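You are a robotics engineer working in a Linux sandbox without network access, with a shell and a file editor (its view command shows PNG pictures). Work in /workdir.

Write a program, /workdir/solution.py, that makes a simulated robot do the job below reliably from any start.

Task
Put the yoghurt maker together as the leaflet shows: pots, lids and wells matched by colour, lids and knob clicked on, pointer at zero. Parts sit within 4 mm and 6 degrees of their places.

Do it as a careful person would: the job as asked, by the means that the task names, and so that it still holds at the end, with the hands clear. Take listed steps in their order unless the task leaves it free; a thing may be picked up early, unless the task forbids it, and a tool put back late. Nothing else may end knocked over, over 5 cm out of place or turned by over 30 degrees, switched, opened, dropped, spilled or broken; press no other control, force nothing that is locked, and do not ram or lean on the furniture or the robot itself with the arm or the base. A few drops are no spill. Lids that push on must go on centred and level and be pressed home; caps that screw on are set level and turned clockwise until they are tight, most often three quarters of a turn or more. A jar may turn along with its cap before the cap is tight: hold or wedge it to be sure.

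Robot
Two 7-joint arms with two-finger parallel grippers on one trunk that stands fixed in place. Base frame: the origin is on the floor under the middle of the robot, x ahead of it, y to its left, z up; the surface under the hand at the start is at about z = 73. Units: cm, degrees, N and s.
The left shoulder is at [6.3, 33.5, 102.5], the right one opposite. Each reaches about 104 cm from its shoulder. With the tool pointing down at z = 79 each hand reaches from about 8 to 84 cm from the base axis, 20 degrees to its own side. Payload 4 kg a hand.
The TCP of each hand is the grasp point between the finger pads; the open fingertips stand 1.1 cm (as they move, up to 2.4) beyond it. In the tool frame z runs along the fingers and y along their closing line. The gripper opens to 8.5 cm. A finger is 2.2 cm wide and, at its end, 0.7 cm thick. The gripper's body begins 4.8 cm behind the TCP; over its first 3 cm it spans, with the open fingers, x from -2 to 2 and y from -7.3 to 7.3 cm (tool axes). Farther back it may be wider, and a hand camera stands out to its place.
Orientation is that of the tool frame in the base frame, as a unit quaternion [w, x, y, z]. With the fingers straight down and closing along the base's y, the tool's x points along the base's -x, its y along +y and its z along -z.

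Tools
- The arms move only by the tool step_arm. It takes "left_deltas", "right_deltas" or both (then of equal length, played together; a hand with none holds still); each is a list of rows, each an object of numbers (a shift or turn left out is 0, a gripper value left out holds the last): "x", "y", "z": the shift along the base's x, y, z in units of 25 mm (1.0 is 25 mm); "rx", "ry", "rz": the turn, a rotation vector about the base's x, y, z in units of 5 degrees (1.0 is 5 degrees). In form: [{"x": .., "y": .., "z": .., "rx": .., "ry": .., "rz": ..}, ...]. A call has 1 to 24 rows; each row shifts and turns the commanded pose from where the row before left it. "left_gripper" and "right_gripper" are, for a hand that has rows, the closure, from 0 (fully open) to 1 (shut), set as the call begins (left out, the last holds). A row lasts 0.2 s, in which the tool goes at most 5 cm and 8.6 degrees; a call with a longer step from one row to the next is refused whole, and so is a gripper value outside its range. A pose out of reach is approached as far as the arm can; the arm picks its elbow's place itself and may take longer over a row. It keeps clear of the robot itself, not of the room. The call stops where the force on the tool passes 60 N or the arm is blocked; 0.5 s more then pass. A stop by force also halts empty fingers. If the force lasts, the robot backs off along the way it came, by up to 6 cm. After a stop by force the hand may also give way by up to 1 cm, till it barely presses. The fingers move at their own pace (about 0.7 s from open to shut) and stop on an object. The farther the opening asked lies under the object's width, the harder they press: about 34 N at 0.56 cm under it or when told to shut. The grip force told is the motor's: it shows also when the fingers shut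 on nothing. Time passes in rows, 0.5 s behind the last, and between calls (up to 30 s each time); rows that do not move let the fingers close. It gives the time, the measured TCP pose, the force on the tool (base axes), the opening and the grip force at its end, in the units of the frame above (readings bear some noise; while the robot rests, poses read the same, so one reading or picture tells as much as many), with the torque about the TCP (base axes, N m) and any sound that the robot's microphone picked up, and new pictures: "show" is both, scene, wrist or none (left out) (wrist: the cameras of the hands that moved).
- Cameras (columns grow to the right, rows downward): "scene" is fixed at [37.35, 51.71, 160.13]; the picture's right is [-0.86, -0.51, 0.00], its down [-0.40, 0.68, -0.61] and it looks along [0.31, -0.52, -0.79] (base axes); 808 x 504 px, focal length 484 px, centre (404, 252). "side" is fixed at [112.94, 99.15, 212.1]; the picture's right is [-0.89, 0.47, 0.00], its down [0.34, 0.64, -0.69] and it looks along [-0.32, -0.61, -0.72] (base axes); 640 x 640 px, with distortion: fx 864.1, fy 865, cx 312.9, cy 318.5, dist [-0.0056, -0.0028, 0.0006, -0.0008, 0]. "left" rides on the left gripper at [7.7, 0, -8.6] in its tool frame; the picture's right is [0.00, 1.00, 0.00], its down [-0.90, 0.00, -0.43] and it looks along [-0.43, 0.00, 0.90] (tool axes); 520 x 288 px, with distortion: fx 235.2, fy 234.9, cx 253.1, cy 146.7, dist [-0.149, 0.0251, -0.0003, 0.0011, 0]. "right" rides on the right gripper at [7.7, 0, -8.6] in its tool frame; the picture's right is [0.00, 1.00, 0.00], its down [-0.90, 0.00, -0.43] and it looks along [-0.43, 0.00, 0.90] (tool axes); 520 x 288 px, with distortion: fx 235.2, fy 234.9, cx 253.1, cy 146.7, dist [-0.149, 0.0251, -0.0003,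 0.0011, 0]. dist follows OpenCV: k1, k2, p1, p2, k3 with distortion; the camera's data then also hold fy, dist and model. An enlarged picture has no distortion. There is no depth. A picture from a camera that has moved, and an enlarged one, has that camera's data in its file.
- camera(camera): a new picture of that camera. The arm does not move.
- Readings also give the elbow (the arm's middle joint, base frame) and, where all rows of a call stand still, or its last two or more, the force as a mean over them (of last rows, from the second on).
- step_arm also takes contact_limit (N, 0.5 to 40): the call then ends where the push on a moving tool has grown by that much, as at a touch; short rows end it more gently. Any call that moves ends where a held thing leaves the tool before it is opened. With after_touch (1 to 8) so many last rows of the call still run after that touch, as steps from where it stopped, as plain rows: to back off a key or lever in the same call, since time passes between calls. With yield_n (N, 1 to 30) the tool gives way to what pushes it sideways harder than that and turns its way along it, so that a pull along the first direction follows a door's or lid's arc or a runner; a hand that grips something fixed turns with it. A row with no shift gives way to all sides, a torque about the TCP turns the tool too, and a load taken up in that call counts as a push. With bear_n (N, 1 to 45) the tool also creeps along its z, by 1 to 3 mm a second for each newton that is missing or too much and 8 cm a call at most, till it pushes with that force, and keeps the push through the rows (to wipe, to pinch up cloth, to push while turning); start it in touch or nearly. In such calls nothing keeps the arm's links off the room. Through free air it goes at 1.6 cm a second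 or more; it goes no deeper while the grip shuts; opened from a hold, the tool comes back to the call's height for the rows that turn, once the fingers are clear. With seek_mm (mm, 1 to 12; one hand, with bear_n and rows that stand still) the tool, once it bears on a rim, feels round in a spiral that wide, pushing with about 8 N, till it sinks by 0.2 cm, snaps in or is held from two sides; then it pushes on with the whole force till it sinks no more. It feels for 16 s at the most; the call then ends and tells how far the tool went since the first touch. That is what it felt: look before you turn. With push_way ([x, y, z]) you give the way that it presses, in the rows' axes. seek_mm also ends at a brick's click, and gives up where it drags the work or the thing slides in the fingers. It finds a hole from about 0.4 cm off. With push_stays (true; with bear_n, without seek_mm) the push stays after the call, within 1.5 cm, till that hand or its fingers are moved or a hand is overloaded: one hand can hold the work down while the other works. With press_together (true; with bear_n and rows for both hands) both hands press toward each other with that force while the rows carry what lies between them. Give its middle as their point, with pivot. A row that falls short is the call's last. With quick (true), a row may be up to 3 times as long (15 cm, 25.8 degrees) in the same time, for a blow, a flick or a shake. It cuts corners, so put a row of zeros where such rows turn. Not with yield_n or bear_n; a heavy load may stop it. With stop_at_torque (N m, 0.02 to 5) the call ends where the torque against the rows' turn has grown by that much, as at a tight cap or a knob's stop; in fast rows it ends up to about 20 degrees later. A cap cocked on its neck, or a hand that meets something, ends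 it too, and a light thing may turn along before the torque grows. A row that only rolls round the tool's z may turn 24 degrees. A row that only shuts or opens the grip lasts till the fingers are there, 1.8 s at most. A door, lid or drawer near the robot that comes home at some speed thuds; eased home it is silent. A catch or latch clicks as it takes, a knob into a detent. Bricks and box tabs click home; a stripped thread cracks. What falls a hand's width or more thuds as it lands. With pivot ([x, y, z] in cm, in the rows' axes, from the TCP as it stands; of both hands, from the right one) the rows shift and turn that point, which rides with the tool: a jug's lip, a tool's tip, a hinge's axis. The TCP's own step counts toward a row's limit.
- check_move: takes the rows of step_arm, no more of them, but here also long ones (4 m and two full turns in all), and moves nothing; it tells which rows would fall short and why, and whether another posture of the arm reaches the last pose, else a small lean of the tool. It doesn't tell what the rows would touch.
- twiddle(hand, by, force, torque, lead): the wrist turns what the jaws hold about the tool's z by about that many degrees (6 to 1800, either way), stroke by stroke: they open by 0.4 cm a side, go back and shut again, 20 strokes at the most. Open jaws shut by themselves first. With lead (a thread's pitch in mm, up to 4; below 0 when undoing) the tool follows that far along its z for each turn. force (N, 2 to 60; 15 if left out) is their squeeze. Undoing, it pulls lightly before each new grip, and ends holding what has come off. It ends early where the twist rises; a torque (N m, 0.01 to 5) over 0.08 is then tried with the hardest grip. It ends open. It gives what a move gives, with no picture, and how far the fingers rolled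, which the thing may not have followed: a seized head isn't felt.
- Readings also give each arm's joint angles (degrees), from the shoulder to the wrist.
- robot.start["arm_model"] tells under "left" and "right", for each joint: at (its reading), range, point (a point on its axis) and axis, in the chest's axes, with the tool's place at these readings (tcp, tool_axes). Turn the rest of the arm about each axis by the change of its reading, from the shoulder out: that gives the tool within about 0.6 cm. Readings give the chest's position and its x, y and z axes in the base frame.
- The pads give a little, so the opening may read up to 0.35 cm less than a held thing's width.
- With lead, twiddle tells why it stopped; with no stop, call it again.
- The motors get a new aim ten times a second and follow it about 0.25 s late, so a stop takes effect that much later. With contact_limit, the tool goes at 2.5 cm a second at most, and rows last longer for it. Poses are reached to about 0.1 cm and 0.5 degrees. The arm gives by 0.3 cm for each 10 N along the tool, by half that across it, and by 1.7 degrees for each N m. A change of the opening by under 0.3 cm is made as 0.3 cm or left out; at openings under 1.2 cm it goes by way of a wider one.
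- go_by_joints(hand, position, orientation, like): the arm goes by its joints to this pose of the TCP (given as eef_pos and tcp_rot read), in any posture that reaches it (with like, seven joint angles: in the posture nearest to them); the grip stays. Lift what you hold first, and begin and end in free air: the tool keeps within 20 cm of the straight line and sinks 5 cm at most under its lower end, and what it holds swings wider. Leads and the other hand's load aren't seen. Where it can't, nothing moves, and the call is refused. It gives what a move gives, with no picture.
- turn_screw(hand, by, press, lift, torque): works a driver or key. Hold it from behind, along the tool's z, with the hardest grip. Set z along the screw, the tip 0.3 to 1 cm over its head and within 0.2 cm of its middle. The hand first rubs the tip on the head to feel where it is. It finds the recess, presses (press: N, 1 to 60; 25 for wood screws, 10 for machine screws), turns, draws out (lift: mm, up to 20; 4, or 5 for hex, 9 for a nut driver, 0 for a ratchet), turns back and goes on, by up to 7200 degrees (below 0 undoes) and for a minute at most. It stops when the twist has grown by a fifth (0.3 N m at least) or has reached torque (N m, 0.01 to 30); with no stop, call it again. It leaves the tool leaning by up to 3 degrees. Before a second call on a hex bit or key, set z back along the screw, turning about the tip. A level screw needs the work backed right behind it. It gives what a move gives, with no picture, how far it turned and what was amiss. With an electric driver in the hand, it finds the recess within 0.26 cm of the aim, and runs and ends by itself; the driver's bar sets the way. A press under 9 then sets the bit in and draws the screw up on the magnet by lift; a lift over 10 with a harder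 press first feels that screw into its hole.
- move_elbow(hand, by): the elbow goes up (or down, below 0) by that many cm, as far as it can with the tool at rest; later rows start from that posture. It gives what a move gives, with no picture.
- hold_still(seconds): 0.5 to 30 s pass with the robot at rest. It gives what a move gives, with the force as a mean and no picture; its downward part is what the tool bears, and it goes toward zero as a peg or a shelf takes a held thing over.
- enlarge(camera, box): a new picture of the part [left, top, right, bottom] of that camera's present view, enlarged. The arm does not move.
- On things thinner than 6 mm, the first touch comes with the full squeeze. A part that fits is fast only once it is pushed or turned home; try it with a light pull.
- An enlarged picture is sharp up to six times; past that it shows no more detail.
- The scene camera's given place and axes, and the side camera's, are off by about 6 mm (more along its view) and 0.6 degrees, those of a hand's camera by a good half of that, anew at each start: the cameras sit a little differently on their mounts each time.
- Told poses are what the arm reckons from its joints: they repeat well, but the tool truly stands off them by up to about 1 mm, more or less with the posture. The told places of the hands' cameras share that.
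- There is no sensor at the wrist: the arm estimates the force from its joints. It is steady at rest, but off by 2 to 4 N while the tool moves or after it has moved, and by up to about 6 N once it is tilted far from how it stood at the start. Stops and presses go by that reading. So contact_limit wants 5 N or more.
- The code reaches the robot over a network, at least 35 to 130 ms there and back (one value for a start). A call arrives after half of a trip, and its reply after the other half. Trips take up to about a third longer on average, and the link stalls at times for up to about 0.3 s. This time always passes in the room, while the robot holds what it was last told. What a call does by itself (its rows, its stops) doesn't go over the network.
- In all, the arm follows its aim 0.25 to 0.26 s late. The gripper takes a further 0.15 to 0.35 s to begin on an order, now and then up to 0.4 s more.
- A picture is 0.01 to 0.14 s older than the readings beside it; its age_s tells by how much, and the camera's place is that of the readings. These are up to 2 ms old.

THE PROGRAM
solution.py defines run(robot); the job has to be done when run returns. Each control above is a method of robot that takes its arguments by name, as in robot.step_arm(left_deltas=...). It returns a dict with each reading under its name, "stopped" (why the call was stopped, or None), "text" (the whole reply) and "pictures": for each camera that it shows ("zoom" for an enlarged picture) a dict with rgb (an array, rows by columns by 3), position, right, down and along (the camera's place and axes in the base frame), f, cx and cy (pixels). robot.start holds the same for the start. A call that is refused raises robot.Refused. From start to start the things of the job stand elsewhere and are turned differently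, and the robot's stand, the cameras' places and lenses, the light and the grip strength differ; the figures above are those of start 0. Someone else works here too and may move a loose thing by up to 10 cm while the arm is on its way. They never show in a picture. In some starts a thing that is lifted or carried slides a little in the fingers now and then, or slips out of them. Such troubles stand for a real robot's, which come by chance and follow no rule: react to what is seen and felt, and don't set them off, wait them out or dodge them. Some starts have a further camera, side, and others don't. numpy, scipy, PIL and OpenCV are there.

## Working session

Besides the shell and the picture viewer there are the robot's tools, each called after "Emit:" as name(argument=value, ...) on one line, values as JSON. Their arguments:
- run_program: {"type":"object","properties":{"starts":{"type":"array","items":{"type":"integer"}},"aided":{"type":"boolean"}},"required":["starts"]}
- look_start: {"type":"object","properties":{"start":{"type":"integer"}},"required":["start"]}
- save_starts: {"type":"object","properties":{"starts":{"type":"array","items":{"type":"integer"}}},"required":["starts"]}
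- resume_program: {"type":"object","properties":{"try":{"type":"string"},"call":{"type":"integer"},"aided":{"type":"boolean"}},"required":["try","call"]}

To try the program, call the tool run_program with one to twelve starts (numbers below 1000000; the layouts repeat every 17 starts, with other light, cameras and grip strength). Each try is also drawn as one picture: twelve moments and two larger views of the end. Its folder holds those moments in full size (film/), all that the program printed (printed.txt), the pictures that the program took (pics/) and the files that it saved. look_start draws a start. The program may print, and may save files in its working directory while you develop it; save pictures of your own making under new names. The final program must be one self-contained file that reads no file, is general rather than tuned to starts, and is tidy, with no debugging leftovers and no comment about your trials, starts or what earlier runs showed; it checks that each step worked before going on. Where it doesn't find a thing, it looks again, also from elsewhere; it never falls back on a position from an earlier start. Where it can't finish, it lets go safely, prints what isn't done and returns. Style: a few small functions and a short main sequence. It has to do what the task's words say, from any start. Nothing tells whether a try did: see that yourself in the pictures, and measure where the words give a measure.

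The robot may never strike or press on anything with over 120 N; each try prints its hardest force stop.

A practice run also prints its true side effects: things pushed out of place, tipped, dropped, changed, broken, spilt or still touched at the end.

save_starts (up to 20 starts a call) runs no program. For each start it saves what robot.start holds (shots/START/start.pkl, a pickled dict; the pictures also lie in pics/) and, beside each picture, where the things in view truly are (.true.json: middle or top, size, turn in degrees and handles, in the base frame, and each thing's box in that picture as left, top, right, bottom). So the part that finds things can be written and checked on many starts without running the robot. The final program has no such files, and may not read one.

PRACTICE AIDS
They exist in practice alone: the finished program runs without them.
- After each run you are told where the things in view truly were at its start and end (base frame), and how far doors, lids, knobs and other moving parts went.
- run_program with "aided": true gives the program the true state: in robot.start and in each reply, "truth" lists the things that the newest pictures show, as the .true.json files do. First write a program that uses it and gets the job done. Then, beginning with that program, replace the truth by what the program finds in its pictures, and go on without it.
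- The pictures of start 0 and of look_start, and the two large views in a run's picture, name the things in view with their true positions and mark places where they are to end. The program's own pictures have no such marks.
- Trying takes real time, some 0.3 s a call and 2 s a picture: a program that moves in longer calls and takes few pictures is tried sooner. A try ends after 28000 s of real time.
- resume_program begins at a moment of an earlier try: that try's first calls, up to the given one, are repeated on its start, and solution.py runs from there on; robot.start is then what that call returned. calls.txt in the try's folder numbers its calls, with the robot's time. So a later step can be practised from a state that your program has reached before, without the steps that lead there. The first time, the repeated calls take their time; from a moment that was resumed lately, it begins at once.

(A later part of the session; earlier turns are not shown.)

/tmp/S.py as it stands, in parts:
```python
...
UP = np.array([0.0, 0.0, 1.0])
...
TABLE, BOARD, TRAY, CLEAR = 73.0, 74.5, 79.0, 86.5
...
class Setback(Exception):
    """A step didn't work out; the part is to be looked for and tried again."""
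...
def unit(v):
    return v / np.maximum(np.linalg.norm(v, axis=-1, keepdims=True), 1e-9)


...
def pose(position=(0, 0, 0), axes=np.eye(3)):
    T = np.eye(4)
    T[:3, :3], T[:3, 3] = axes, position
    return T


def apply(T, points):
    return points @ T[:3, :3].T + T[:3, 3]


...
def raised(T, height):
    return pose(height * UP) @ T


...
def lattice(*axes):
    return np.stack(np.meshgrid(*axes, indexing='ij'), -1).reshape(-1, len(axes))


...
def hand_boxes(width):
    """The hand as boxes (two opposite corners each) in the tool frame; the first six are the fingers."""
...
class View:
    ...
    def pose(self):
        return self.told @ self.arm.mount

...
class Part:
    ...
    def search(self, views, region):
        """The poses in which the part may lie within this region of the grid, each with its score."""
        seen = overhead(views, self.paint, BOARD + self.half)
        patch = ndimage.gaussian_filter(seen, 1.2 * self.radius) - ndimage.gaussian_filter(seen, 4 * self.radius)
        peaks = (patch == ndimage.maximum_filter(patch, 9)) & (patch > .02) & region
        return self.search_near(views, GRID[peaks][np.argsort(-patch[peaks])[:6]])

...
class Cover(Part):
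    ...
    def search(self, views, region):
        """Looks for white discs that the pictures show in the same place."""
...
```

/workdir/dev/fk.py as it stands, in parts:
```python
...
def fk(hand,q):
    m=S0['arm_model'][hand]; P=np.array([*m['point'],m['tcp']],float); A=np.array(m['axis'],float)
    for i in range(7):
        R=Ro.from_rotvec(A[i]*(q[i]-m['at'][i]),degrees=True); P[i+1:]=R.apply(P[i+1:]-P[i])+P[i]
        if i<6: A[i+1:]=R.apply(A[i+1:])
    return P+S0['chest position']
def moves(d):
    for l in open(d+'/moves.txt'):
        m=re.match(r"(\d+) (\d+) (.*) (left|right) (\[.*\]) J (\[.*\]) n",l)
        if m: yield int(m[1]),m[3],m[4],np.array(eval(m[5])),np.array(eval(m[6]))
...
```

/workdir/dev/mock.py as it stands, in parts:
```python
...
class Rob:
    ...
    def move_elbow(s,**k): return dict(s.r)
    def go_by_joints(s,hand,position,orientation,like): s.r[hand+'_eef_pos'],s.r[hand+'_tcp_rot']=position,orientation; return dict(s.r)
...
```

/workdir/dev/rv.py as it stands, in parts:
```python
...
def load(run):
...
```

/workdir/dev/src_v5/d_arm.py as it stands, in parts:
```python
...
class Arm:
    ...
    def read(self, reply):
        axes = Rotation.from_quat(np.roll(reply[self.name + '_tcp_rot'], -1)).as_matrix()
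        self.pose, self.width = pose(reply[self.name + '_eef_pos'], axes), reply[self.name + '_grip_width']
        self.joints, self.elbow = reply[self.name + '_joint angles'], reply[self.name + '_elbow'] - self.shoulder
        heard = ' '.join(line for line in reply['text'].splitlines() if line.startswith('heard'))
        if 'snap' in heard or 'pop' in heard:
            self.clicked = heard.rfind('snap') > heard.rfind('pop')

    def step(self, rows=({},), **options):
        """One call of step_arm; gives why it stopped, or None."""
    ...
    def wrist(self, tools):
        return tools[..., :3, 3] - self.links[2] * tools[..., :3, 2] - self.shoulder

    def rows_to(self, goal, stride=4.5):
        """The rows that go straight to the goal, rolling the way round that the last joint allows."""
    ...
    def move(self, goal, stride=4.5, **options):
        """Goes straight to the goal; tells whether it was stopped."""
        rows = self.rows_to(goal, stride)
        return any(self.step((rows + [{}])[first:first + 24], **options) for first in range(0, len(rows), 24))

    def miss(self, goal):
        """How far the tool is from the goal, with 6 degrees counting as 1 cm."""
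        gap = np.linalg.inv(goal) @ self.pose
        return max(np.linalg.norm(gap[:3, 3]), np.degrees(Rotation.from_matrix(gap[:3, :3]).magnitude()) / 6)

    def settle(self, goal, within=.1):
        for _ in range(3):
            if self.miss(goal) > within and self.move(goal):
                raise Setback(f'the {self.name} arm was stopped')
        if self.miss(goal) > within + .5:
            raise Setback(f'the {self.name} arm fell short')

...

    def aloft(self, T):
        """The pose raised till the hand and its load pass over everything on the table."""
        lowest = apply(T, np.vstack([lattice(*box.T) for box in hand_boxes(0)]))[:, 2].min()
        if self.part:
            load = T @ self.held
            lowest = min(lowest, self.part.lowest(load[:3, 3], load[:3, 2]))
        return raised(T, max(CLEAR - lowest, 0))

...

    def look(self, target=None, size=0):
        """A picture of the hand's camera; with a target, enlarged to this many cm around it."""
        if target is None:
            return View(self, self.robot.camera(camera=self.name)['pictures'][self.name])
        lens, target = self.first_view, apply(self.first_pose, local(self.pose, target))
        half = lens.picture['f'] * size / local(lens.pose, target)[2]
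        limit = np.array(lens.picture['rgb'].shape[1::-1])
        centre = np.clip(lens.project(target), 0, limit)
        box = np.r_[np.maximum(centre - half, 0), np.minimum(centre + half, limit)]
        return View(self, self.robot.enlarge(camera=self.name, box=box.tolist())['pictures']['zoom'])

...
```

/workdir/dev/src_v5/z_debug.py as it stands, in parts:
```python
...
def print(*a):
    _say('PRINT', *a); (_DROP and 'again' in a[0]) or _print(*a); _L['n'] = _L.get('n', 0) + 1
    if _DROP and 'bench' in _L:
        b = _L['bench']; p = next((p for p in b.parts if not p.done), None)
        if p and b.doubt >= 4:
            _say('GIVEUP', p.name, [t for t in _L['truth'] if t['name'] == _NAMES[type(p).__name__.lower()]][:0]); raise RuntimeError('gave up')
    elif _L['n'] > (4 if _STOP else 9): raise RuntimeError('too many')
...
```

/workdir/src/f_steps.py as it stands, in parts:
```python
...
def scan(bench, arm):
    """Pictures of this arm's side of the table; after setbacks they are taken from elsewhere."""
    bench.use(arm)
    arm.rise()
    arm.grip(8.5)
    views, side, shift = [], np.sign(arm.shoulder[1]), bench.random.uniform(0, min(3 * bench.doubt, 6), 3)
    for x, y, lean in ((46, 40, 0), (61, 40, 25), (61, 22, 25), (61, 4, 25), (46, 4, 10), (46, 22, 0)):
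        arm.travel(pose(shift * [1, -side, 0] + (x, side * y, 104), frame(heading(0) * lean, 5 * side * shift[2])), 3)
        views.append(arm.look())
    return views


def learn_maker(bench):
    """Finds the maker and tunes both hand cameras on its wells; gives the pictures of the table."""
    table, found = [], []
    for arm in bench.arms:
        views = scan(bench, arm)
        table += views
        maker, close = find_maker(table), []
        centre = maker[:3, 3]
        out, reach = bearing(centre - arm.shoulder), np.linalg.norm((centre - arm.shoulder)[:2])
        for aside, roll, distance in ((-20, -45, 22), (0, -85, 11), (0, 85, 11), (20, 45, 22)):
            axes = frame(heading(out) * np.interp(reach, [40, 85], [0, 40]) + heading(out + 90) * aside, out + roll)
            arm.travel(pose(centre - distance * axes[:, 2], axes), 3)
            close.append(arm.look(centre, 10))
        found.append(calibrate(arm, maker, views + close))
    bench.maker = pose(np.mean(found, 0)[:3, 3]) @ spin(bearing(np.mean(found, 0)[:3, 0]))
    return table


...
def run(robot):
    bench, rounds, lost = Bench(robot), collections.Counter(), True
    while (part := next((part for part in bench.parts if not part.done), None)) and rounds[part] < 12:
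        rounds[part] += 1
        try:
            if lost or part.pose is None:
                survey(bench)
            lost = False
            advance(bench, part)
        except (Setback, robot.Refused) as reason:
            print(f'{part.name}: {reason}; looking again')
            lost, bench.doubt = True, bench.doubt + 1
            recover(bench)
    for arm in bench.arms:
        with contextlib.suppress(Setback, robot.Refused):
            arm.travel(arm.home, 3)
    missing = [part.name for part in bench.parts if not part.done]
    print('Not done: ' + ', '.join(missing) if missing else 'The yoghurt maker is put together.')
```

View /workdir/runs/034_start96/film.png

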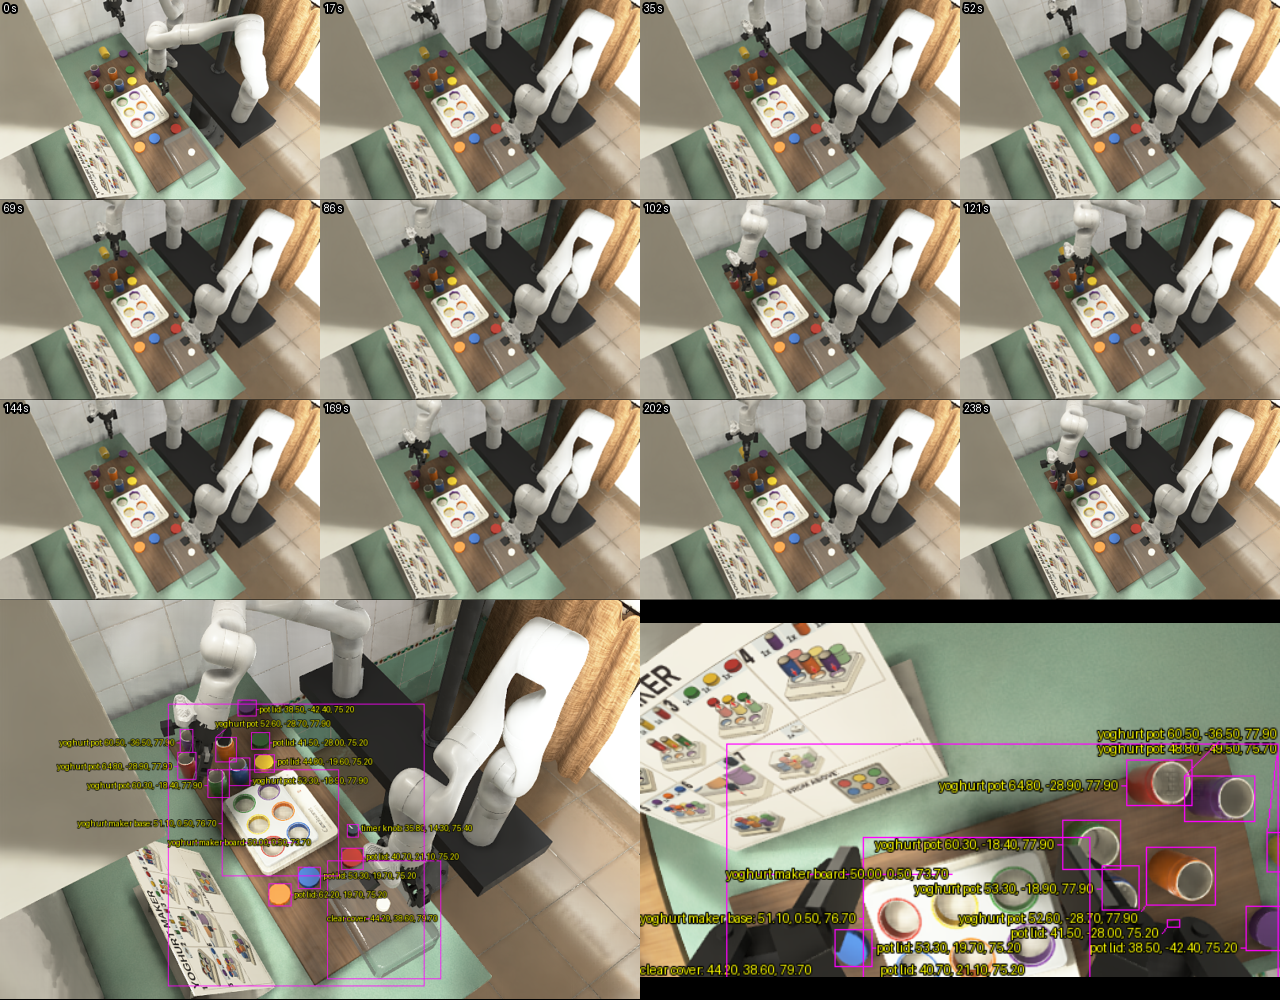

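```bash
cd /workdir; ls shots | tr '\n' ' '; python - <<'E'
import pickle,glob,numpy as np
for d in sorted(glob.glob('shots/*/start.pkl'),key=lambda s:int(s.split('/')[1])):
    s=pickle.load(open(d,'rb')); print(d.split('/')[1],np.round(s['left_joint angles']).astype(int),np.round(s['right_joint angles']).astype(int),np.round(s['right_eef_pos']).astype(int),np.round(s['right_elbow']).astype(int))
print(s['arm_model']['right']['range'], s['arm_model']['left']['range'])
E
for d in runs/025* runs/03[234]*; do echo -n "$d: "; grep -m1 'right' $d/moves.txt | sed 's/.*right//' | tr '\n' ' '; python - $d <<'E'
import sys,re,numpy as np
J={'left':[],'right':[]}
for l in open(sys.argv[1]+'/moves.txt'):
    m=re.search(r'J (\[.*\])',l)
    if m: J['left' if ' left ' in l else 'right'].append(eval(m.group(1)))
print(*[f"{h} J1 {np.min(v,0)[0]:.0f}..{np.max(v,0)[0]:.0f} J2 {np.min(v,0)[1]:.0f}" for h,v in J.items()])
E
done
```

```text
0 1 10 11 12 13 14 15 16 2 3 4 5 6 7 8 9 0 [ 33  24 -22  81   9  76 124] [  27   25   66   85  -23   85 -141] [ 48 -44 106] [ 23 -25 140]
1 [ 12  22 -28  79  10  81 140] [-29  22 -72  87  21  86 138] [ 42 -20 109] [ 19 -41 142]
2 [ 39  20  -7  86   3  75 133] [  23   20   50   93  -16   75 -151] [ 46 -42 103] [ 20 -28 142]
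3 [  9  18 -25  82   8  82 146] [-35  34 -80  81  34  91 139] [ 48 -26 108] [ 24 -47 138]
4 [-14  20 -52  87  16  81 141] [-46  35 -86  89  35  89 140] [ 45 -30 106] [ 22 -51 137]
5 [ 12  18 -22  78   7  85 146] [-37  32 -76  83  31  89 142] [ 47 -27 108] [ 23 -47 139]
6 [  7  31 -28  71  14  81 146] [-41  39 -71  82  37  84 150] [ 52 -35 102] [ 25 -51 136]
7 [  0  30 -34  77  17  78 146] [-33  33 -71  88  31  82 140] [ 48 -26 103] [ 24 -46 138]
8 [  6  32 -29  74  15  78 146] [-35  39 -65  81  36  81 150] [ 54 -32 100] [ 27 -49 135]
9 [ 39  19  -7  85   2  76 134] [ -13   28   29   81  -14   74 -137] [ 48 -58 100] [ 25 -38 140]
10 [ -1  30 -34  80  17  76 147] [-29  36 -55  81  30  78 154] [ 54 -31 100] [ 27 -46 137]
11 [ 33  19 -15  84   5  77 131] [-44  35 -85  88  35  89 140] [ 46 -29 106] [ 22 -50 137]
12 [ 42  19  -3  89   1  72 135] [-51  35 -90  90  35  90 141] [ 44 -32 107] [ 20 -52 137]
13 [ -3  21 -42  83  14  82 140] [-33  20 -74  87  20  87 140] [ 41 -21 110] [ 17 -42 142]
14 [  6  17 -28  78   8  87 146] [-36  20 -74  90  19  85 141] [ 40 -22 109] [ 17 -42 142]
15 [  7  16 -26  80   7  85 148] [-17  30 -56  77  25  85 143] [ 50 -21 106] [ 26 -40 139]
16 [ -9  32 -48  78  24  81 142] [-35  33 -79  80  33  93 140] [ 48 -26 109] [ 24 -47 138]
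[[-175.0, 175.0], [-126.0, 126.0], [-175.0, 175.0], [2.0, 145.0], [-175.0, 175.0], [-117.0, 117.0], [-175.0, 175.0]] [[-175.0, 175.0], [-126.0, 126.0], [-175.0, 175.0], [2.0, 145.0], [-175.0, 175.0], [-117.0, 117.0], [-175.0, 175.0]]
runs/025_start51:  [45.32, -41.14, 99.49] J [39.7, 31.0, 79.3, 99.5, -31.4, 76.3, -133.8] n 1 left J1 -20..79 J2 14 right J1 -66..70 J2 14
runs/025_start52:  [45.41, -29.91, 103.59] J [-45.6, 38.3, -87.5, 92.2, 38.3, 86.7, 136.2] n 1 left J1 -40..83 J2 11 right J1 -46..83 J2 14
runs/025_start53:  [44.92, -43.78, 106.85] J [24.7, 16.8, 54.5, 88.9, -13.8, 81.3, -149.4] n 1 left J1 -0..90 J2 14 right J1 -66..91 J2 12
runs/025_start54:  [48.1, -25.38, 101.02] J [-32.0, 34.0, -69.6, 89.9, 32.3, 78.9, 139.2] n 1 left J1 -42..92 J2 8 right J1 -34..97 J2 14
runs/025_start55:  [49.19, -23.14, 106.35] J [-26.3, 32.2, -67.8, 79.5, 29.6, 87.4, 140.7] n 1 left J1 -48..72 J2 14 right J1 -40..99 J2 14
runs/025_start56:  [51.03, -31.42, 102.67] J [-35.1, 33.0, -62.7, 83.4, 29.3, 81.2, 151.8] n 1 left J1 -49..81 J2 12 right J1 -35..71 J2 13
runs/025_start57:  [48.44, -24.65, 102.46] J [-24.0, 26.9, -53.6, 87.2, 22.0, 77.0, 148.3] n 1 left J1 -37..74 J2 10 right J1 -38..90 J2 14
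runs/025_start58:  [44.91, -30.63, 104.83] J [-47.5, 37.0, -88.4, 91.3, 37.0, 88.0, 138.0] n 1 left J1 -42..93 J2 11 right J1 -48..77 J2 14
runs/025_start59:  [52.13, -36.2, 100.0] J [31.9, 30.6, 57.9, 87.3, -26.2, 76.7, -151.5] n 1 left J1 -40..73 J2 11 right J1 -44..97 J2 7
runs/025_start60:  [40.14, -53.25, 110.45] J [-7.9, 11.8, 29.5, 83.6, -5.8, 86.1, -142.8] n 1 left J1 15..88 J2 15 right J1 -69..104 J2 10
runs/025_start61:  [48.06, -25.38, 108.03] J [-30.6, 28.9, -67.6, 79.9, 26.6, 88.2, 145.1] n 1 left J1 -47..71 J2 14 right J1 -31..72 J2 14
runs/025_start62:  [49.03, -39.41, 108.32] J [35.2, 26.6, 70.4, 81.0, -25.0, 89.4, -146.6] n 1 left J1 -41..86 J2 8 right J1 -63..83 J2 10
runs/032_start63:  [52.98, -33.54, 100.98] J [-37.5, 39.2, -67.9, 81.7, 36.2, 82.8, 150.0] n 1 left J1 -48..85 J2 10 right J1 -63..86 J2 13
runs/032_start64:  [44.92, -30.56, 107.59] J [-47.2, 32.9, -85.7, 87.1, 32.8, 90.1, 142.3] n 1 left J1 -46..69 J2 12 right J1 -48..100 J2 8
runs/032_start65:  [50.42, -33.58, 99.71] J [-40.8, 37.1, -68.9, 88.3, 35.0, 78.8, 148.9] n 1 left J1 -51..68 J2 11 right J1 -41..97 J2 10
runs/032_start66:  [46.51, -28.09, 107.57] J [-39.9, 31.9, -79.0, 84.0, 31.2, 89.4, 142.4] n 1 left J1 -41..85 J2 5 right J1 -41..83 J2 6
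runs/032_start67:  [43.45, -32.66, 106.62] J [-53.2, 35.9, -92.4, 91.1, 35.8, 90.4, 140.6] n 1 left J1 -50..89 J2 8 right J1 -54..88 J2 5
runs/032_start68:  [45.91, -42.67, 103.41] J [22.9, 18.6, 50.3, 92.4, -14.8, 76.0, -150.4] n 1 left J1 -12..85 J2 8 right J1 -64..75 J2 14
runs/032_start69:  [48.94, -23.68, 100.11] J [-24.8, 31.5, -59.3, 88.9, 27.8, 75.5, 142.2] n 1 left J1 -41..74 J2 7 right J1 -40..86 J2 14
runs/032_start70:  [48.7, -46.94, 101.29] J [15.1, 25.7, 50.5, 88.2, -20.1, 75.7, -142.4] n 1 left J1 -7..80 J2 1 right J1 -60..84 J2 7
runs/032_start71:  [48.03, -25.45, 103.29] J [-32.5, 32.9, -70.8, 87.0, 31.2, 82.2, 140.4] n 1 left J1 -59..97 J2 9 right J1 -42..94 J2 6
runs/032_start72:  [51.27, -36.07, 102.7] J [29.9, 26.1, 52.4, 85.5, -20.8, 78.6, -156.2] n 1 left J1 -36..93 J2 5 right J1 -45..79 J2 8
runs/032_start73:  [41.09, -20.62, 108.36] J [-28.3, 17.5, -63.7, 89.0, 15.8, 83.4, 144.0] n 1 left J1 -40..81 J2 13 right J1 -30..68 J2 10
runs/032_start76:  [48.76, -24.01, 99.78] J [-24.8, 30.8, -57.8, 89.7, 26.7, 74.4, 143.3] n 1 left J1 -44..70 J2 7 right J1 -46..98 J2 11
runs/033_start1:  [41.55, -19.67, 108.9] J [-29.3, 22.0, -71.5, 86.8, 20.8, 86.1, 137.7] n 1 left J1 -39..86 J2 8 right J1 -35..84 J2 9
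runs/033_start10:  [54.24, -31.41, 99.51] J [-29.2, 36.2, -54.7, 81.0, 29.5, 77.8, 153.8] n 1 left J1 -41..77 J2 12 right J1 -34..79 J2 13
runs/033_start12:  [44.1, -31.68, 106.98] J [-50.6, 34.7, -89.7, 89.5, 34.6, 90.2, 141.3] n 1 left J1 5..73 J2 10 right J1 -51..50 J2 13
runs/033_start13:  [40.9, -20.94, 109.92] J [-33.4, 20.5, -73.5, 86.8, 19.6, 87.3, 140.1] n 1 left J1 -30..94 J2 7 right J1 -52..99 J2 9
runs/033_start14:  [40.49, -21.83, 108.56] J [-36.4, 19.9, -74.4, 90.1, 19.2, 84.6, 141.2] n 1 left J1 -40..66 J2 10 right J1 -42..91 J2 9
runs/033_start15:  [50.3, -20.6, 105.66] J [-17.1, 30.2, -55.5, 77.3, 24.6, 85.0, 143.3] n 1 left J1 -55..88 J2 1 right J1 -23..89 J2 8
runs/033_start16:  [47.57, -26.27, 108.75] J [-35.2, 33.5, -79.1, 79.8, 32.8, 92.6, 140.0] n 1 left J1 -46..95 J2 7 right J1 -39..101 J2 5
runs/033_start3:  [47.64, -26.19, 107.77] J [-35.3, 34.4, -79.6, 81.2, 33.8, 91.4, 138.8] n 1 left J1 -57..93 J2 7 right J1 -38..102 J2 5
runs/033_start5:  [47.18, -26.9, 107.53] J [-36.5, 31.6, -76.1, 82.6, 30.6, 89.1, 142.2] n 1 left J1 -20..60 J2 11 right J1 -38..68 J2 13
runs/033_start6:  [52.05, -34.99, 101.87] J [-41.2, 39.2, -71.4, 82.4, 37.0, 84.3, 150.5] n 1 left J1 -43..78 J2 4 right J1 -41..95 J2 6
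runs/033_start7:  [47.91, -25.69, 102.89] J [-32.9, 32.9, -70.6, 87.8, 31.2, 81.5, 140.5] n 1 left J1 -39..86 J2 9 right J1 -42..95 J2 9
runs/033_start9:  [48.08, -57.91, 99.82] J [-12.6, 27.9, 29.0, 81.4, -13.7, 74.1, -137.4] n 1 left J1 -24..103 J2 -4 right J1 -68..102 J2 9
runs/034_start100:  [48.09, -25.27, 102.37] J [-31.7, 33.1, -69.5, 88.0, 31.2, 80.7, 140.2] n 1 left J1 -59..86 J2 6 right J1 -60..82 J2 6
runs/034_start101:  [45.09, -30.33, 103.8] J [-46.7, 38.2, -88.3, 92.4, 38.2, 87.0, 136.5] n 1 left J1 -54..82 J2 7 right J1 -48..81 J2 5
runs/034_start85:  [51.11, -55.17, 99.89] J [0.1, 32.8, 45.6, 78.7, -23.3, 78.1, -134.4] n 1 left J1 -12..90 J2 7 right J1 -63..69 J2 13
runs/034_start89:  [48.09, -25.36, 104.21] J [-32.6, 33.1, -72.1, 85.5, 31.5, 84.1, 140.0] n 1 left J1 -38..92 J2 5 right J1 -41..82 J2 10
runs/034_start90:  [46.21, -28.66, 109.88] J [-40.4, 28.7, -76.5, 81.0, 27.8, 91.5, 146.5] n 1 left J1 -43..90 J2 11 right J1 -41..69 J2 13
runs/034_start92:  [53.88, -32.17, 100.34] J [-29.9, 34.6, -53.5, 80.9, 27.8, 78.1, 155.7] n 1 left J1 -38..84 J2 9 right J1 -39..78 J2 9
runs/034_start93:  [56.09, -38.26, 100.94] J [22.8, 33.9, 51.3, 77.2, -26.2, 81.0, -152.4] n 1 left J1 -38..85 J2 7 right J1 -42..97 J2 8
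runs/034_start95:  [49.42, -22.58, 103.44] J [-25.1, 33.1, -65.5, 83.2, 30.1, 82.6, 139.4] n 1 left J1 -48..72 J2 13 right J1 -27..70 J2 13
runs/034_start96:  [41.06, -35.66, 108.39] J [113.4, -37.3, 75.0, 95.2, 36.0, 94.7, 141.5] n 1 left J1 -9..4 J2 12 right J1 111..176 J2 -57
runs/034_start97:  [43.03, -33.1, 109.91] J [120.3, -35.0, 80.3, 89.7, 34.6, 95.9, 141.7] n 1 left J1 1..16 J2 12 right J1 118..176 J2 -57
runs/034_start98:  [45.1, -30.33, 105.28] J [-46.7, 36.3, -87.5, 90.3, 36.3, 88.3, 138.6] n 1 left J1 -38..81 J2 11 right J1 -48..99 J2 8
runs/034_start99:  [51.94, -29.29, 99.64] J [-28.8, 33.3, -55.4, 85.3, 27.8, 75.9, 151.0] n 1 left J1 -32..82 J2 10 right J1 -29..89 J2 8
```

Emit:
save_starts(starts=[96,97,200,201,202,203,204,205,206,207,208,209,210,211,212,213,214,215,216,217])

```text
shots/96: start.pkl, pics/000_scene.true.json, pics/000_right.true.json, pics/000_left.true.json, pics/000_side.true.json
shots/97: start.pkl, pics/000_scene.true.json, pics/000_right.true.json, pics/000_left.true.json, pics/000_side.true.json
shots/200: start.pkl, pics/000_scene.true.json, pics/000_right.true.json, pics/000_left.true.json, pics/000_side.true.json
shots/201: start.pkl, pics/000_scene.true.json, pics/000_right.true.json, pics/000_left.true.json, pics/000_side.true.json
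shots/202: start.pkl, pics/000_scene.true.json, pics/000_right.true.json, pics/000_left.true.json, pics/000_side.true.json
shots/203: start.pkl, pics/000_scene.true.json, pics/000_right.true.json, pics/000_left.true.json, pics/000_side.true.json
shots/204: start.pkl, pics/000_scene.true.json, pics/000_right.true.json, pics/000_left.true.json, pics/000_side.true.json
shots/205: start.pkl, pics/000_scene.true.json, pics/000_right.true.json, pics/000_left.true.json, pics/000_side.true.json
shots/206: start.pkl, pics/000_scene.true.json, pics/000_right.true.json, pics/000_left.true.json, pics/000_side.true.json
shots/207: start.pkl, pics/000_scene.true.json, pics/000_right.true.json, pics/000_left.true.json, pics/000_side.true.json
shots/208: start.pkl, pics/000_scene.true.json, pics/000_right.true.json, pics/000_left.true.json, pics/000_side.true.json
shots/209: start.pkl, pics/000_scene.true.json, pics/000_right.true.json, pics/000_left.true.json, pics/000_side.true.json
shots/210: start.pkl, pics/000_scene.true.json, pics/000_right.true.json, pics/000_left.true.json, pics/000_side.true.json
shots/211: start.pkl, pics/000_scene.true.json, pics/000_right.true.json, pics/000_left.true.json, pics/000_side.true.json
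shots/212: start.pkl, pics/000_scene.true.json, pics/000_right.true.json, pics/000_left.true.json, pics/000_side.true.json
shots/213: start.pkl, pics/000_scene.true.json, pics/000_right.true.json, pics/000_left.true.json, pics/000_side.true.json
shots/214: start.pkl, pics/000_scene.true.json, pics/000_right.true.json, pics/000_left.true.json, pics/000_side.true.json
shots/215: start.pkl, pics/000_scene.true.json, pics/000_right.true.json, pics/000_left.true.json, pics/000_side.true.json
shots/216: start.pkl, pics/000_scene.true.json, pics/000_right.true.json, pics/000_left.true.json, pics/000_side.true.json
shots/217: start.pkl, pics/000_scene.true.json, pics/000_right.true.json, pics/000_left.true.json, pics/000_side.true.json
```

Emit:
save_starts(starts=[218,219,220,221,222,223,224,225,226,227,228,229,230,231,232,233,234,235,236,237])

```text
shots/218: start.pkl, pics/000_scene.true.json, pics/000_right.true.json, pics/000_left.true.json, pics/000_side.true.json
shots/219: start.pkl, pics/000_scene.true.json, pics/000_right.true.json, pics/000_left.true.json, pics/000_side.true.json
shots/220: start.pkl, pics/000_scene.true.json, pics/000_right.true.json, pics/000_left.true.json, pics/000_side.true.json
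shots/221: start.pkl, pics/000_scene.true.json, pics/000_right.true.json, pics/000_left.true.json, pics/000_side.true.json
shots/222: start.pkl, pics/000_scene.true.json, pics/000_right.true.json, pics/000_left.true.json, pics/000_side.true.json
shots/223: start.pkl, pics/000_scene.true.json, pics/000_right.true.json, pics/000_left.true.json, pics/000_side.true.json
shots/224: start.pkl, pics/000_scene.true.json, pics/000_right.true.json, pics/000_left.true.json, pics/000_side.true.json
shots/225: start.pkl, pics/000_scene.true.json, pics/000_right.true.json, pics/000_left.true.json, pics/000_side.true.json
shots/226: start.pkl, pics/000_scene.true.json, pics/000_right.true.json, pics/000_left.true.json, pics/000_side.true.json
shots/227: start.pkl, pics/000_scene.true.json, pics/000_right.true.json, pics/000_left.true.json, pics/000_side.true.json
shots/228: start.pkl, pics/000_scene.true.json, pics/000_right.true.json, pics/000_left.true.json, pics/000_side.true.json
shots/229: start.pkl, pics/000_scene.true.json, pics/000_right.true.json, pics/000_left.true.json, pics/000_side.true.json
shots/230: start.pkl, pics/000_scene.true.json, pics/000_right.true.json, pics/000_left.true.json, pics/000_side.true.json
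shots/231: start.pkl, pics/000_scene.true.json, pics/000_right.true.json, pics/000_left.true.json, pics/000_side.true.json
shots/232: start.pkl, pics/000_scene.true.json, pics/000_right.true.json, pics/000_left.true.json, pics/000_side.true.json
shots/233: start.pkl, pics/000_scene.true.json, pics/000_right.true.json, pics/000_left.true.json, pics/000_side.true.json
shots/234: start.pkl, pics/000_scene.true.json, pics/000_right.true.json, pics/000_left.true.json, pics/000_side.true.json
shots/235: start.pkl, pics/000_scene.true.json, pics/000_right.true.json, pics/000_left.true.json, pics/000_side.true.json
shots/236: start.pkl, pics/000_scene.true.json, pics/000_right.true.json, pics/000_left.true.json, pics/000_side.true.json
shots/237: start.pkl, pics/000_scene.true.json, pics/000_right.true.json, pics/000_left.true.json, pics/000_side.true.json
```

Emit:
save_starts(starts=[238,239,240,241,242,243,244,245,246,247,248,249,250,251,252,253,254,255,256,257])

```text
shots/238: start.pkl, pics/000_scene.true.json, pics/000_right.true.json, pics/000_left.true.json, pics/000_side.true.json
shots/239: start.pkl, pics/000_scene.true.json, pics/000_right.true.json, pics/000_left.true.json, pics/000_side.true.json
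shots/240: start.pkl, pics/000_scene.true.json, pics/000_right.true.json, pics/000_left.true.json, pics/000_side.true.json
shots/241: start.pkl, pics/000_scene.true.json, pics/000_right.true.json, pics/000_left.true.json, pics/000_side.true.json
shots/242: start.pkl, pics/000_scene.true.json, pics/000_right.true.json, pics/000_left.true.json, pics/000_side.true.json
shots/243: start.pkl, pics/000_scene.true.json, pics/000_right.true.json, pics/000_left.true.json, pics/000_side.true.json
shots/244: start.pkl, pics/000_scene.true.json, pics/000_right.true.json, pics/000_left.true.json, pics/000_side.true.json
shots/245: start.pkl, pics/000_scene.true.json, pics/000_right.true.json, pics/000_left.true.json, pics/000_side.true.json
shots/246: start.pkl, pics/000_scene.true.json, pics/000_right.true.json, pics/000_left.true.json, pics/000_side.true.json
shots/247: start.pkl, pics/000_scene.true.json, pics/000_right.true.json, pics/000_left.true.json, pics/000_side.true.json
shots/248: start.pkl, pics/000_scene.true.json, pics/000_right.true.json, pics/000_left.true.json, pics/000_side.true.json
shots/249: start.pkl, pics/000_scene.true.json, pics/000_right.true.json, pics/000_left.true.json, pics/000_side.true.json
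shots/250: start.pkl, pics/000_scene.true.json, pics/000_right.true.json, pics/000_left.true.json, pics/000_side.true.json
shots/251: start.pkl, pics/000_scene.true.json, pics/000_right.true.json, pics/000_left.true.json, pics/000_side.true.json
shots/252: start.pkl, pics/000_scene.true.json, pics/000_right.true.json, pics/000_left.true.json, pics/000_side.true.json
shots/253: start.pkl, pics/000_scene.true.json, pics/000_right.true.json, pics/000_left.true.json, pics/000_side.true.json
shots/254: start.pkl, pics/000_scene.true.json, pics/000_right.true.json, pics/000_left.true.json, pics/000_side.true.json
shots/255: start.pkl, pics/000_scene.true.json, pics/000_right.true.json, pics/000_left.true.json, pics/000_side.true.json
shots/256: start.pkl, pics/000_scene.true.json, pics/000_right.true.json, pics/000_left.true.json, pics/000_side.true.json
shots/257: start.pkl, pics/000_scene.true.json, pics/000_right.true.json, pics/000_left.true.json, pics/000_side.true.json
```

Emit:
save_starts(starts=[10258,20259,30260,40261,50262,60263,70264,80265,90266,100267,200268,300269,400270,500271,600272,700273,800274,900275,950276,999277])

```text
shots/10258: start.pkl, pics/000_scene.true.json, pics/000_right.true.json, pics/000_left.true.json, pics/000_side.true.json
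shots/20259: start.pkl, pics/000_scene.true.json, pics/000_right.true.json, pics/000_left.true.json, pics/000_side.true.json
shots/30260: start.pkl, pics/000_scene.true.json, pics/000_right.true.json, pics/000_left.true.json, pics/000_side.true.json
shots/40261: start.pkl, pics/000_scene.true.json, pics/000_right.true.json, pics/000_left.true.json, pics/000_side.true.json
shots/50262: start.pkl, pics/000_scene.true.json, pics/000_right.true.json, pics/000_left.true.json, pics/000_side.true.json
shots/60263: start.pkl, pics/000_scene.true.json, pics/000_right.true.json, pics/000_left.true.json, pics/000_side.true.json
shots/70264: start.pkl, pics/000_scene.true.json, pics/000_right.true.json, pics/000_left.true.json, pics/000_side.true.json
shots/80265: start.pkl, pics/000_scene.true.json, pics/000_right.true.json, pics/000_left.true.json, pics/000_side.true.json
shots/90266: start.pkl, pics/000_scene.true.json, pics/000_right.true.json, pics/000_left.true.json, pics/000_side.true.json
shots/100267: start.pkl, pics/000_scene.true.json, pics/000_right.true.json, pics/000_left.true.json, pics/000_side.true.json
shots/200268: start.pkl, pics/000_scene.true.json, pics/000_right.true.json, pics/000_left.true.json, pics/000_side.true.json
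shots/300269: start.pkl, pics/000_scene.true.json, pics/000_right.true.json, pics/000_left.true.json, pics/000_side.true.json
shots/400270: start.pkl, pics/000_scene.true.json, pics/000_right.true.json, pics/000_left.true.json, pics/000_side.true.json
shots/500271: start.pkl, pics/000_scene.true.json, pics/000_right.true.json, pics/000_left.true.json, pics/000_side.true.json
shots/600272: start.pkl, pics/000_scene.true.json, pics/000_right.true.json, pics/000_left.true.json, pics/000_side.true.json
shots/700273: start.pkl, pics/000_scene.true.json, pics/000_right.true.json, pics/000_left.true.json, pics/000_side.true.json
shots/800274: start.pkl, pics/000_scene.true.json, pics/000_right.true.json, pics/000_left.true.json, pics/000_side.true.json
shots/900275: start.pkl, pics/000_scene.true.json, pics/000_right.true.json, pics/000_left.true.json, pics/000_side.true.json
shots/950276: start.pkl, pics/000_scene.true.json, pics/000_right.true.json, pics/000_left.true.json, pics/000_side.true.json
shots/999277: start.pkl, pics/000_scene.true.json, pics/000_right.true.json, pics/000_left.true.json, pics/000_side.true.json
```

```bash
cd /workdir; python - <<'E'
import pickle,glob,numpy as np
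rows=[]
for d in sorted(glob.glob('shots/*/start.pkl'),key=lambda s:int(s.split('/')[1])):
    s=pickle.load(open(d,'rb')); i=int(d.split('/')[1])
    L,R=np.array(s['left_joint angles']),np.array(s['right_joint angles'])
    odd=any(J[1]<8 or abs(J[0])>60 or abs(J[4])>50 or J[5]<60 for J in (L,R))
    if odd: print(i,i%17,L.round(),R.round(),np.round(s['right_eef_pos']),np.round(s['right_elbow']))
    rows.append([*L,*R,*s['left_eef_pos'],*s['right_eef_pos'],*s['chest position'],*s['left_elbow'],*s['right_elbow']])
    if sorted(s['pictures'])!=['left','right','scene','side']: print(i,list(s['pictures']))
A=np.array(rows); np.set_printoptions(linewidth=220,suppress=True,precision=1); print(len(A)); print(A.min(0)); print(A.max(0))
E
cat dev/fk.py | head -60
```

```text
96 11 [  8.  23. -34.  82.  13.  78. 138.] [113. -37.  75.  95.  36.  95. 142.] [ 41. -36. 108.] [ 17. -56. 136.]
97 12 [ 19.  22. -20.  75.   8.  84. 142.] [120. -35.  80.  90.  34.  96. 142.] [ 43. -33. 110.] [ 19. -53. 137.]
230 9 [ 47.  26.  -3.  82.   2.  72. 130.] [   6.    8.   38.   88.   -5.   85. -148.] [ 39. -49. 110.] [ 12. -33. 144.]
245 7 [ 14.  21. -24.  73.   8.  88. 142.] [122. -38.  83.  97.  38.  89. 138.] [ 44. -32. 105.] [ 20. -54. 136.]
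20259 12 [ 21.  23. -19.  74.   8.  84. 141.] [117. -38.  77.  95.  37.  94. 140.] [ 42. -35. 108.] [ 18. -55. 136.]
500271 12 [  8.  23. -34.  81.  13.  80. 138.] [122. -36.  81.  91.  36.  95. 140.] [ 43. -33. 109.] [ 20. -53. 137.]
97
[ -22.4   15.5  -68.    27.3   -2.2   69.9  122.8  -51.9  -37.9  -91.1   68.   -27.9   73.4 -155.5   37.4   -3.5   99.5   39.2  -58.    99.5   -0.    -0.   102.5   15.4   15.8  131.6   12.2  -55.6  134.3]
[ 50.4  46.3   6.2  89.6  33.3 106.5 158.5 122.4  41.7  84.5 100.2  41.7  95.9 153.8  54.2  23.2 110.2  57.  -15.8 110.5   0.    0.  102.5  31.   43.1 143.1  32.1 -19.5 144.1]
import pickle,re,glob,sys,numpy as np
from scipy.spatial.transform import Rotation as Ro
S0=pickle.load(open('/workdir/shots/0/start.pkl','rb')); TR=pickle.load(open('/workdir/dev/truth.pkl','rb'))
def fk(hand,q):
    m=S0['arm_model'][hand]; P=np.array([*m['point'],m['tcp']],float); A=np.array(m['axis'],float)
    for i in range(7):
        R=Ro.from_rotvec(A[i]*(q[i]-m['at'][i]),degrees=True); P[i+1:]=R.apply(P[i+1:]-P[i])+P[i]
        if i<6: A[i+1:]=R.apply(A[i+1:])
    return P+S0['chest position']
def moves(d):
    for l in open(d+'/moves.txt'):
        m=re.match(r"(\d+) (\d+) (.*) (left|right) (\[.*\]) J (\[.*\]) n",l)
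        if m: yield int(m[1]),m[3],m[4],np.array(eval(m[5])),np.array(eval(m[6]))
def digest(d,show=True):
    wall=TR[int(d.split('start')[1])%17][('base',None)]['centre'][1]-64; rows=[]
    for c,tag,h,p,q in moves(d):
        P=fk(h,q); s,e,w=P[1],P[3],P[5]; n=np.cross([0,0,1],w-s); lat=(e-s)@n/np.linalg.norm(n)
        rows.append((c,tag,h,e[1]-wall,w[1]-wall,lat,*q))
    f=lambda k,sg:(lambda r:f"{r[k]:.0f}@{r[0]}")(max(rows,key=lambda r:sg*r[k] if sg else abs(r[k])))
    print(d.split('/')[-1],'elbow-wall',f(3,-1),'wrist-wall',f(4,-1),'lat',f(5,0),'J2min',f(7,-1),'J5',f(10,0),'J6',f(11,-1),f(11,1),'J7',f(12,0))
    return rows
if __name__=='__main__':
    for d in sorted(glob.glob(f'/workdir/runs/{sys.argv[1]}*')): digest(d)
```

```bash
cd /workdir; python - <<'E'
import sys; sys.path.insert(0,'dev')
from fk import *
np.set_printoptions(linewidth=200,suppress=True,precision=0)
home=np.array([8.6,13.6,-6.1,93.8,1.8,72.6,-14.9])
print(fk('right',home)[-1])
for q0 in ([113,-30,75,85,30,95,142],[122,-38,83,97,38,89,138]):
    for t in np.linspace(0,1,7):
        P=fk('right',(1-t)*np.array(q0)+t*home); print('elbow',P[3],'wrist',P[5],'tcp',P[7])
    print()
E
python dev/fk.py 034; python dev/fk.py 033
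```

```text
[ 45. -24. 103.]
elbow [ 15. -51. 139.] wrist [ 40. -34. 146.] tcp [ 43. -32. 115.]
elbow [  8. -49. 141.] wrist [ 34. -32. 149.] tcp [ 41. -31. 119.]
elbow [  5. -44. 143.] wrist [ 31. -28. 150.] tcp [ 40. -29. 120.]
elbow [  4. -38. 144.] wrist [ 32. -24. 148.] tcp [ 41. -26. 119.]
elbow [  6. -34. 145.] wrist [ 35. -21. 145.] tcp [ 42. -24. 115.]
elbow [ 10. -31. 144.] wrist [ 40. -21. 140.] tcp [ 44. -24. 109.]
elbow [ 16. -32. 143.] wrist [ 45. -24. 134.] tcp [ 45. -24. 103.]

elbow [ 20. -54. 136.] wrist [ 43. -33. 136.] tcp [ 43. -33. 105.]
elbow [ 11. -52. 139.] wrist [ 37. -34. 142.] tcp [ 42. -33. 112.]
elbow [  5. -47. 142.] wrist [ 32. -31. 146.] tcp [ 40. -32. 116.]
elbow [  3. -41. 144.] wrist [ 31. -26. 146.] tcp [ 40. -29. 117.]
elbow [  5. -35. 144.] wrist [ 33. -22. 144.] tcp [ 41. -26. 114.]
elbow [ 10. -32. 144.] wrist [ 39. -21. 139.] tcp [ 43. -24. 109.]
elbow [ 16. -32. 143.] wrist [ 45. -24. 134.] tcp [ 45. -24. 103.]

034_start100 elbow-wall 8@7 wrist-wall 9@211 lat -16@7 J2min 6@530 J5 -49@459 J6 27@211 114@200 J7 140@7
034_start101 elbow-wall 6@7 wrist-wall 11@284 lat -20@7 J2min 5@404 J5 -47@408 J6 27@228 92@544 J7 136@7
034_start85 elbow-wall 16@189 wrist-wall 11@133 lat -11@189 J2min 7@604 J5 -51@93 J6 22@71 101@171 J7 -134@7
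034_start89 elbow-wall 11@191 wrist-wall 11@297 lat -16@7 J2min 5@482 J5 -40@540 J6 26@32 91@560 J7 140@7
034_start90 elbow-wall 7@7 wrist-wall 10@344 lat -15@7 J2min 11@610 J5 39@88 J6 24@31 92@7 J7 146@7
034_start92 elbow-wall 13@7 wrist-wall 10@374 lat -14@249 J2min 9@400 J5 58@521 J6 24@484 86@598 J7 156@7
034_start93 elbow-wall 9@149 wrist-wall 8@110 lat -15@310 J2min 7@584 J5 46@380 J6 16@112 101@613 J7 -152@7
034_start95 elbow-wall 10@7 wrist-wall 10@459 lat -14@7 J2min 13@158 J5 -46@289 J6 21@33 84@780 J7 139@7
034_start96 elbow-wall 8@7 wrist-wall 23@14 lat -24@131 J2min -57@208 J5 81@206 J6 46@16 98@120 J7 142@7
034_start97 elbow-wall 16@7 wrist-wall 28@14 lat -25@39 J2min -57@114 J5 81@204 J6 46@16 100@28 J7 142@7
034_start98 elbow-wall 7@7 wrist-wall 12@351 lat -19@7 J2min 8@317 J5 44@563 J6 28@234 96@672 J7 139@7
034_start99 elbow-wall 13@334 wrist-wall 14@473 lat -13@7 J2min 8@680 J5 -43@506 J6 26@31 88@683 J7 151@7
033_start1 elbow-wall 14@355 wrist-wall 11@702 lat -14@478 J2min 8@891 J5 -52@418 J6 28@354 88@942 J7 138@7
033_start10 elbow-wall 8@7 wrist-wall 8@568 lat -13@7 J2min 12@506 J5 49@663 J6 20@33 95@636 J7 154@7
033_start12 elbow-wall 17@7 wrist-wall 16@259 lat -19@7 J2min 10@3 J5 -49@311 J6 28@78 90@7 J7 141@7
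033_start13 elbow-wall 11@1180 wrist-wall 10@182 lat 14@1233 J2min 7@496 J5 -54@566 J6 26@205 108@213 J7 140@7
033_start14 elbow-wall 8@249 wrist-wall 12@912 lat 13@493 J2min 9@341 J5 51@503 J6 27@914 93@1011 J7 141@7
033_start15 elbow-wall 13@156 wrist-wall 11@117 lat 13@913 J2min 1@998 J5 55@207 J6 30@895 94@992 J7 143@7
033_start16 elbow-wall 12@8 wrist-wall 10@450 lat -16@8 J2min 5@722 J5 -52@726 J6 25@418 93@8 J7 140@8
033_start3 elbow-wall 11@7 wrist-wall 12@175 lat -17@7 J2min 5@655 J5 -49@802 J6 25@334 91@7 J7 139@7
033_start5 elbow-wall 7@7 wrist-wall 11@131 lat -16@7 J2min 11@4 J5 40@37 J6 24@33 89@7 J7 142@7
033_start6 elbow-wall 8@7 wrist-wall 12@184 lat -17@7 J2min 4@714 J5 -51@648 J6 27@327 84@7 J7 150@7
033_start7 elbow-wall 10@321 wrist-wall 10@485 lat -16@7 J2min 9@856 J5 64@749 J6 24@712 91@862 J7 140@7
033_start9 elbow-wall 21@162 wrist-wall 13@446 lat -14@314 J2min -4@674 J5 -49@346 J6 29@313 91@737 J7 -137@7
```

```bash
cd /workdir; mkdir -p dev/src_v6; cp src/*.py dev/src_v6/; python - <<'E'
p='src/d_arm.py'; s=open(p).read()
a=s.index('    def aloft(self, T):'); b=s.index('    def look(self')
new='''    def aloft(self, T, margin=0):
        """The pose raised till the hand and its load pass over everything on the table."""
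        lowest = apply(T, np.vstack([lattice(*box.T) for box in hand_boxes(0)]))[:, 2].min()
        if self.part:
            load = T @ self.held
            lowest = min(lowest, self.part.lowest(load[:3, 3], load[:3, 2]))
        return raised(T, max(CLEAR + margin - lowest, 0))

    def rise(self, margin=0):
        if self.miss(self.aloft(self.pose, margin)) > .5:
            self.move(self.aloft(self.pose, margin), stride=2.5)

    def unwind(self):
        """Takes the empty hand home by the joints if the shoulder or the wrist has turned over."""
        swivel, lean, _, _, twist, bend, _ = self.joints
        if not self.part and (abs(swivel) > 125 or lean < -10 or abs(twist) > 110 or bend < 0):
            self.rise(8)
            quaternion = np.roll(Rotation.from_matrix(self.home[:3, :3]).as_quat(), 1)
            with contextlib.suppress(self.robot.Refused):
                self.read(self.robot.go_by_joints(hand=self.name, position=self.home[:3, 3].tolist(),
                                                  orientation=quaternion.tolist(), like=[0, 15, 0, 90, 0, 75, 0]))

    def travel(self, goal, within=np.inf):
        """Rises, then goes over everything to the place above the goal, in short legs that keep the elbow up."""
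        self.rise()
        self.unwind()
        rows = self.rows_to(self.aloft(goal))
        for first in range(0, len(rows), 4):
            if self.step(rows[first:first + 4]):
                raise Setback(f'the {self.name} arm was stopped')
            if abs(self.elbow @ unit(np.cross(UP, self.wrist(self.pose)))) > 6.5:
                self.read(self.robot.move_elbow(hand=self.name, by=20))
        self.settle(self.aloft(goal), within)

'''
s=s[:a]+new+s[b:]; open(p,'w').write(s)
p='src/f_steps.py'; s=open(p).read()
for old,new in [("5 * side * shift[2])), 3)","5 * side * shift[2])))"),("arm.travel(pose(centre - distance * axes[:, 2], axes), 3)","arm.travel(pose(centre - distance * axes[:, 2], axes))"),("            arm.rise()\n            arm.unwind()\n","            arm.rise()\n"),("            arm.travel(arm.home, 3)\n    missing","            arm.travel(arm.home)\n    missing")]:
    assert old in s,old; s=s.replace(old,new)
open(p,'w').write(s)
E
grep -n 'travel(' src/*.py; dev/build.sh stop 'green pot'
```

```text
src/d_arm.py:109:    def travel(self, goal, within=np.inf):
src/e_plan.py:35:                other.travel(other.home, 3)
src/f_steps.py:10:        arm.travel(pose(shift * [1, -side, 0] + (x, side * y, 104), frame(heading(0) * lean, 5 * side * shift[2])))
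src/f_steps.py:26:            arm.travel(pose(centre - distance * axes[:, 2], axes))
src/f_steps.py:70:        arm.travel(tool, 2)
src/f_steps.py:85:    arm.travel(tool, .4)
src/f_steps.py:127:    arm.travel(tool, .3)
src/f_steps.py:146:    arm.travel(tool, .3)
src/f_steps.py:157:    arm.travel(tool, .15)
src/f_steps.py:250:            arm.travel(arm.home)
1248 solution.py
```

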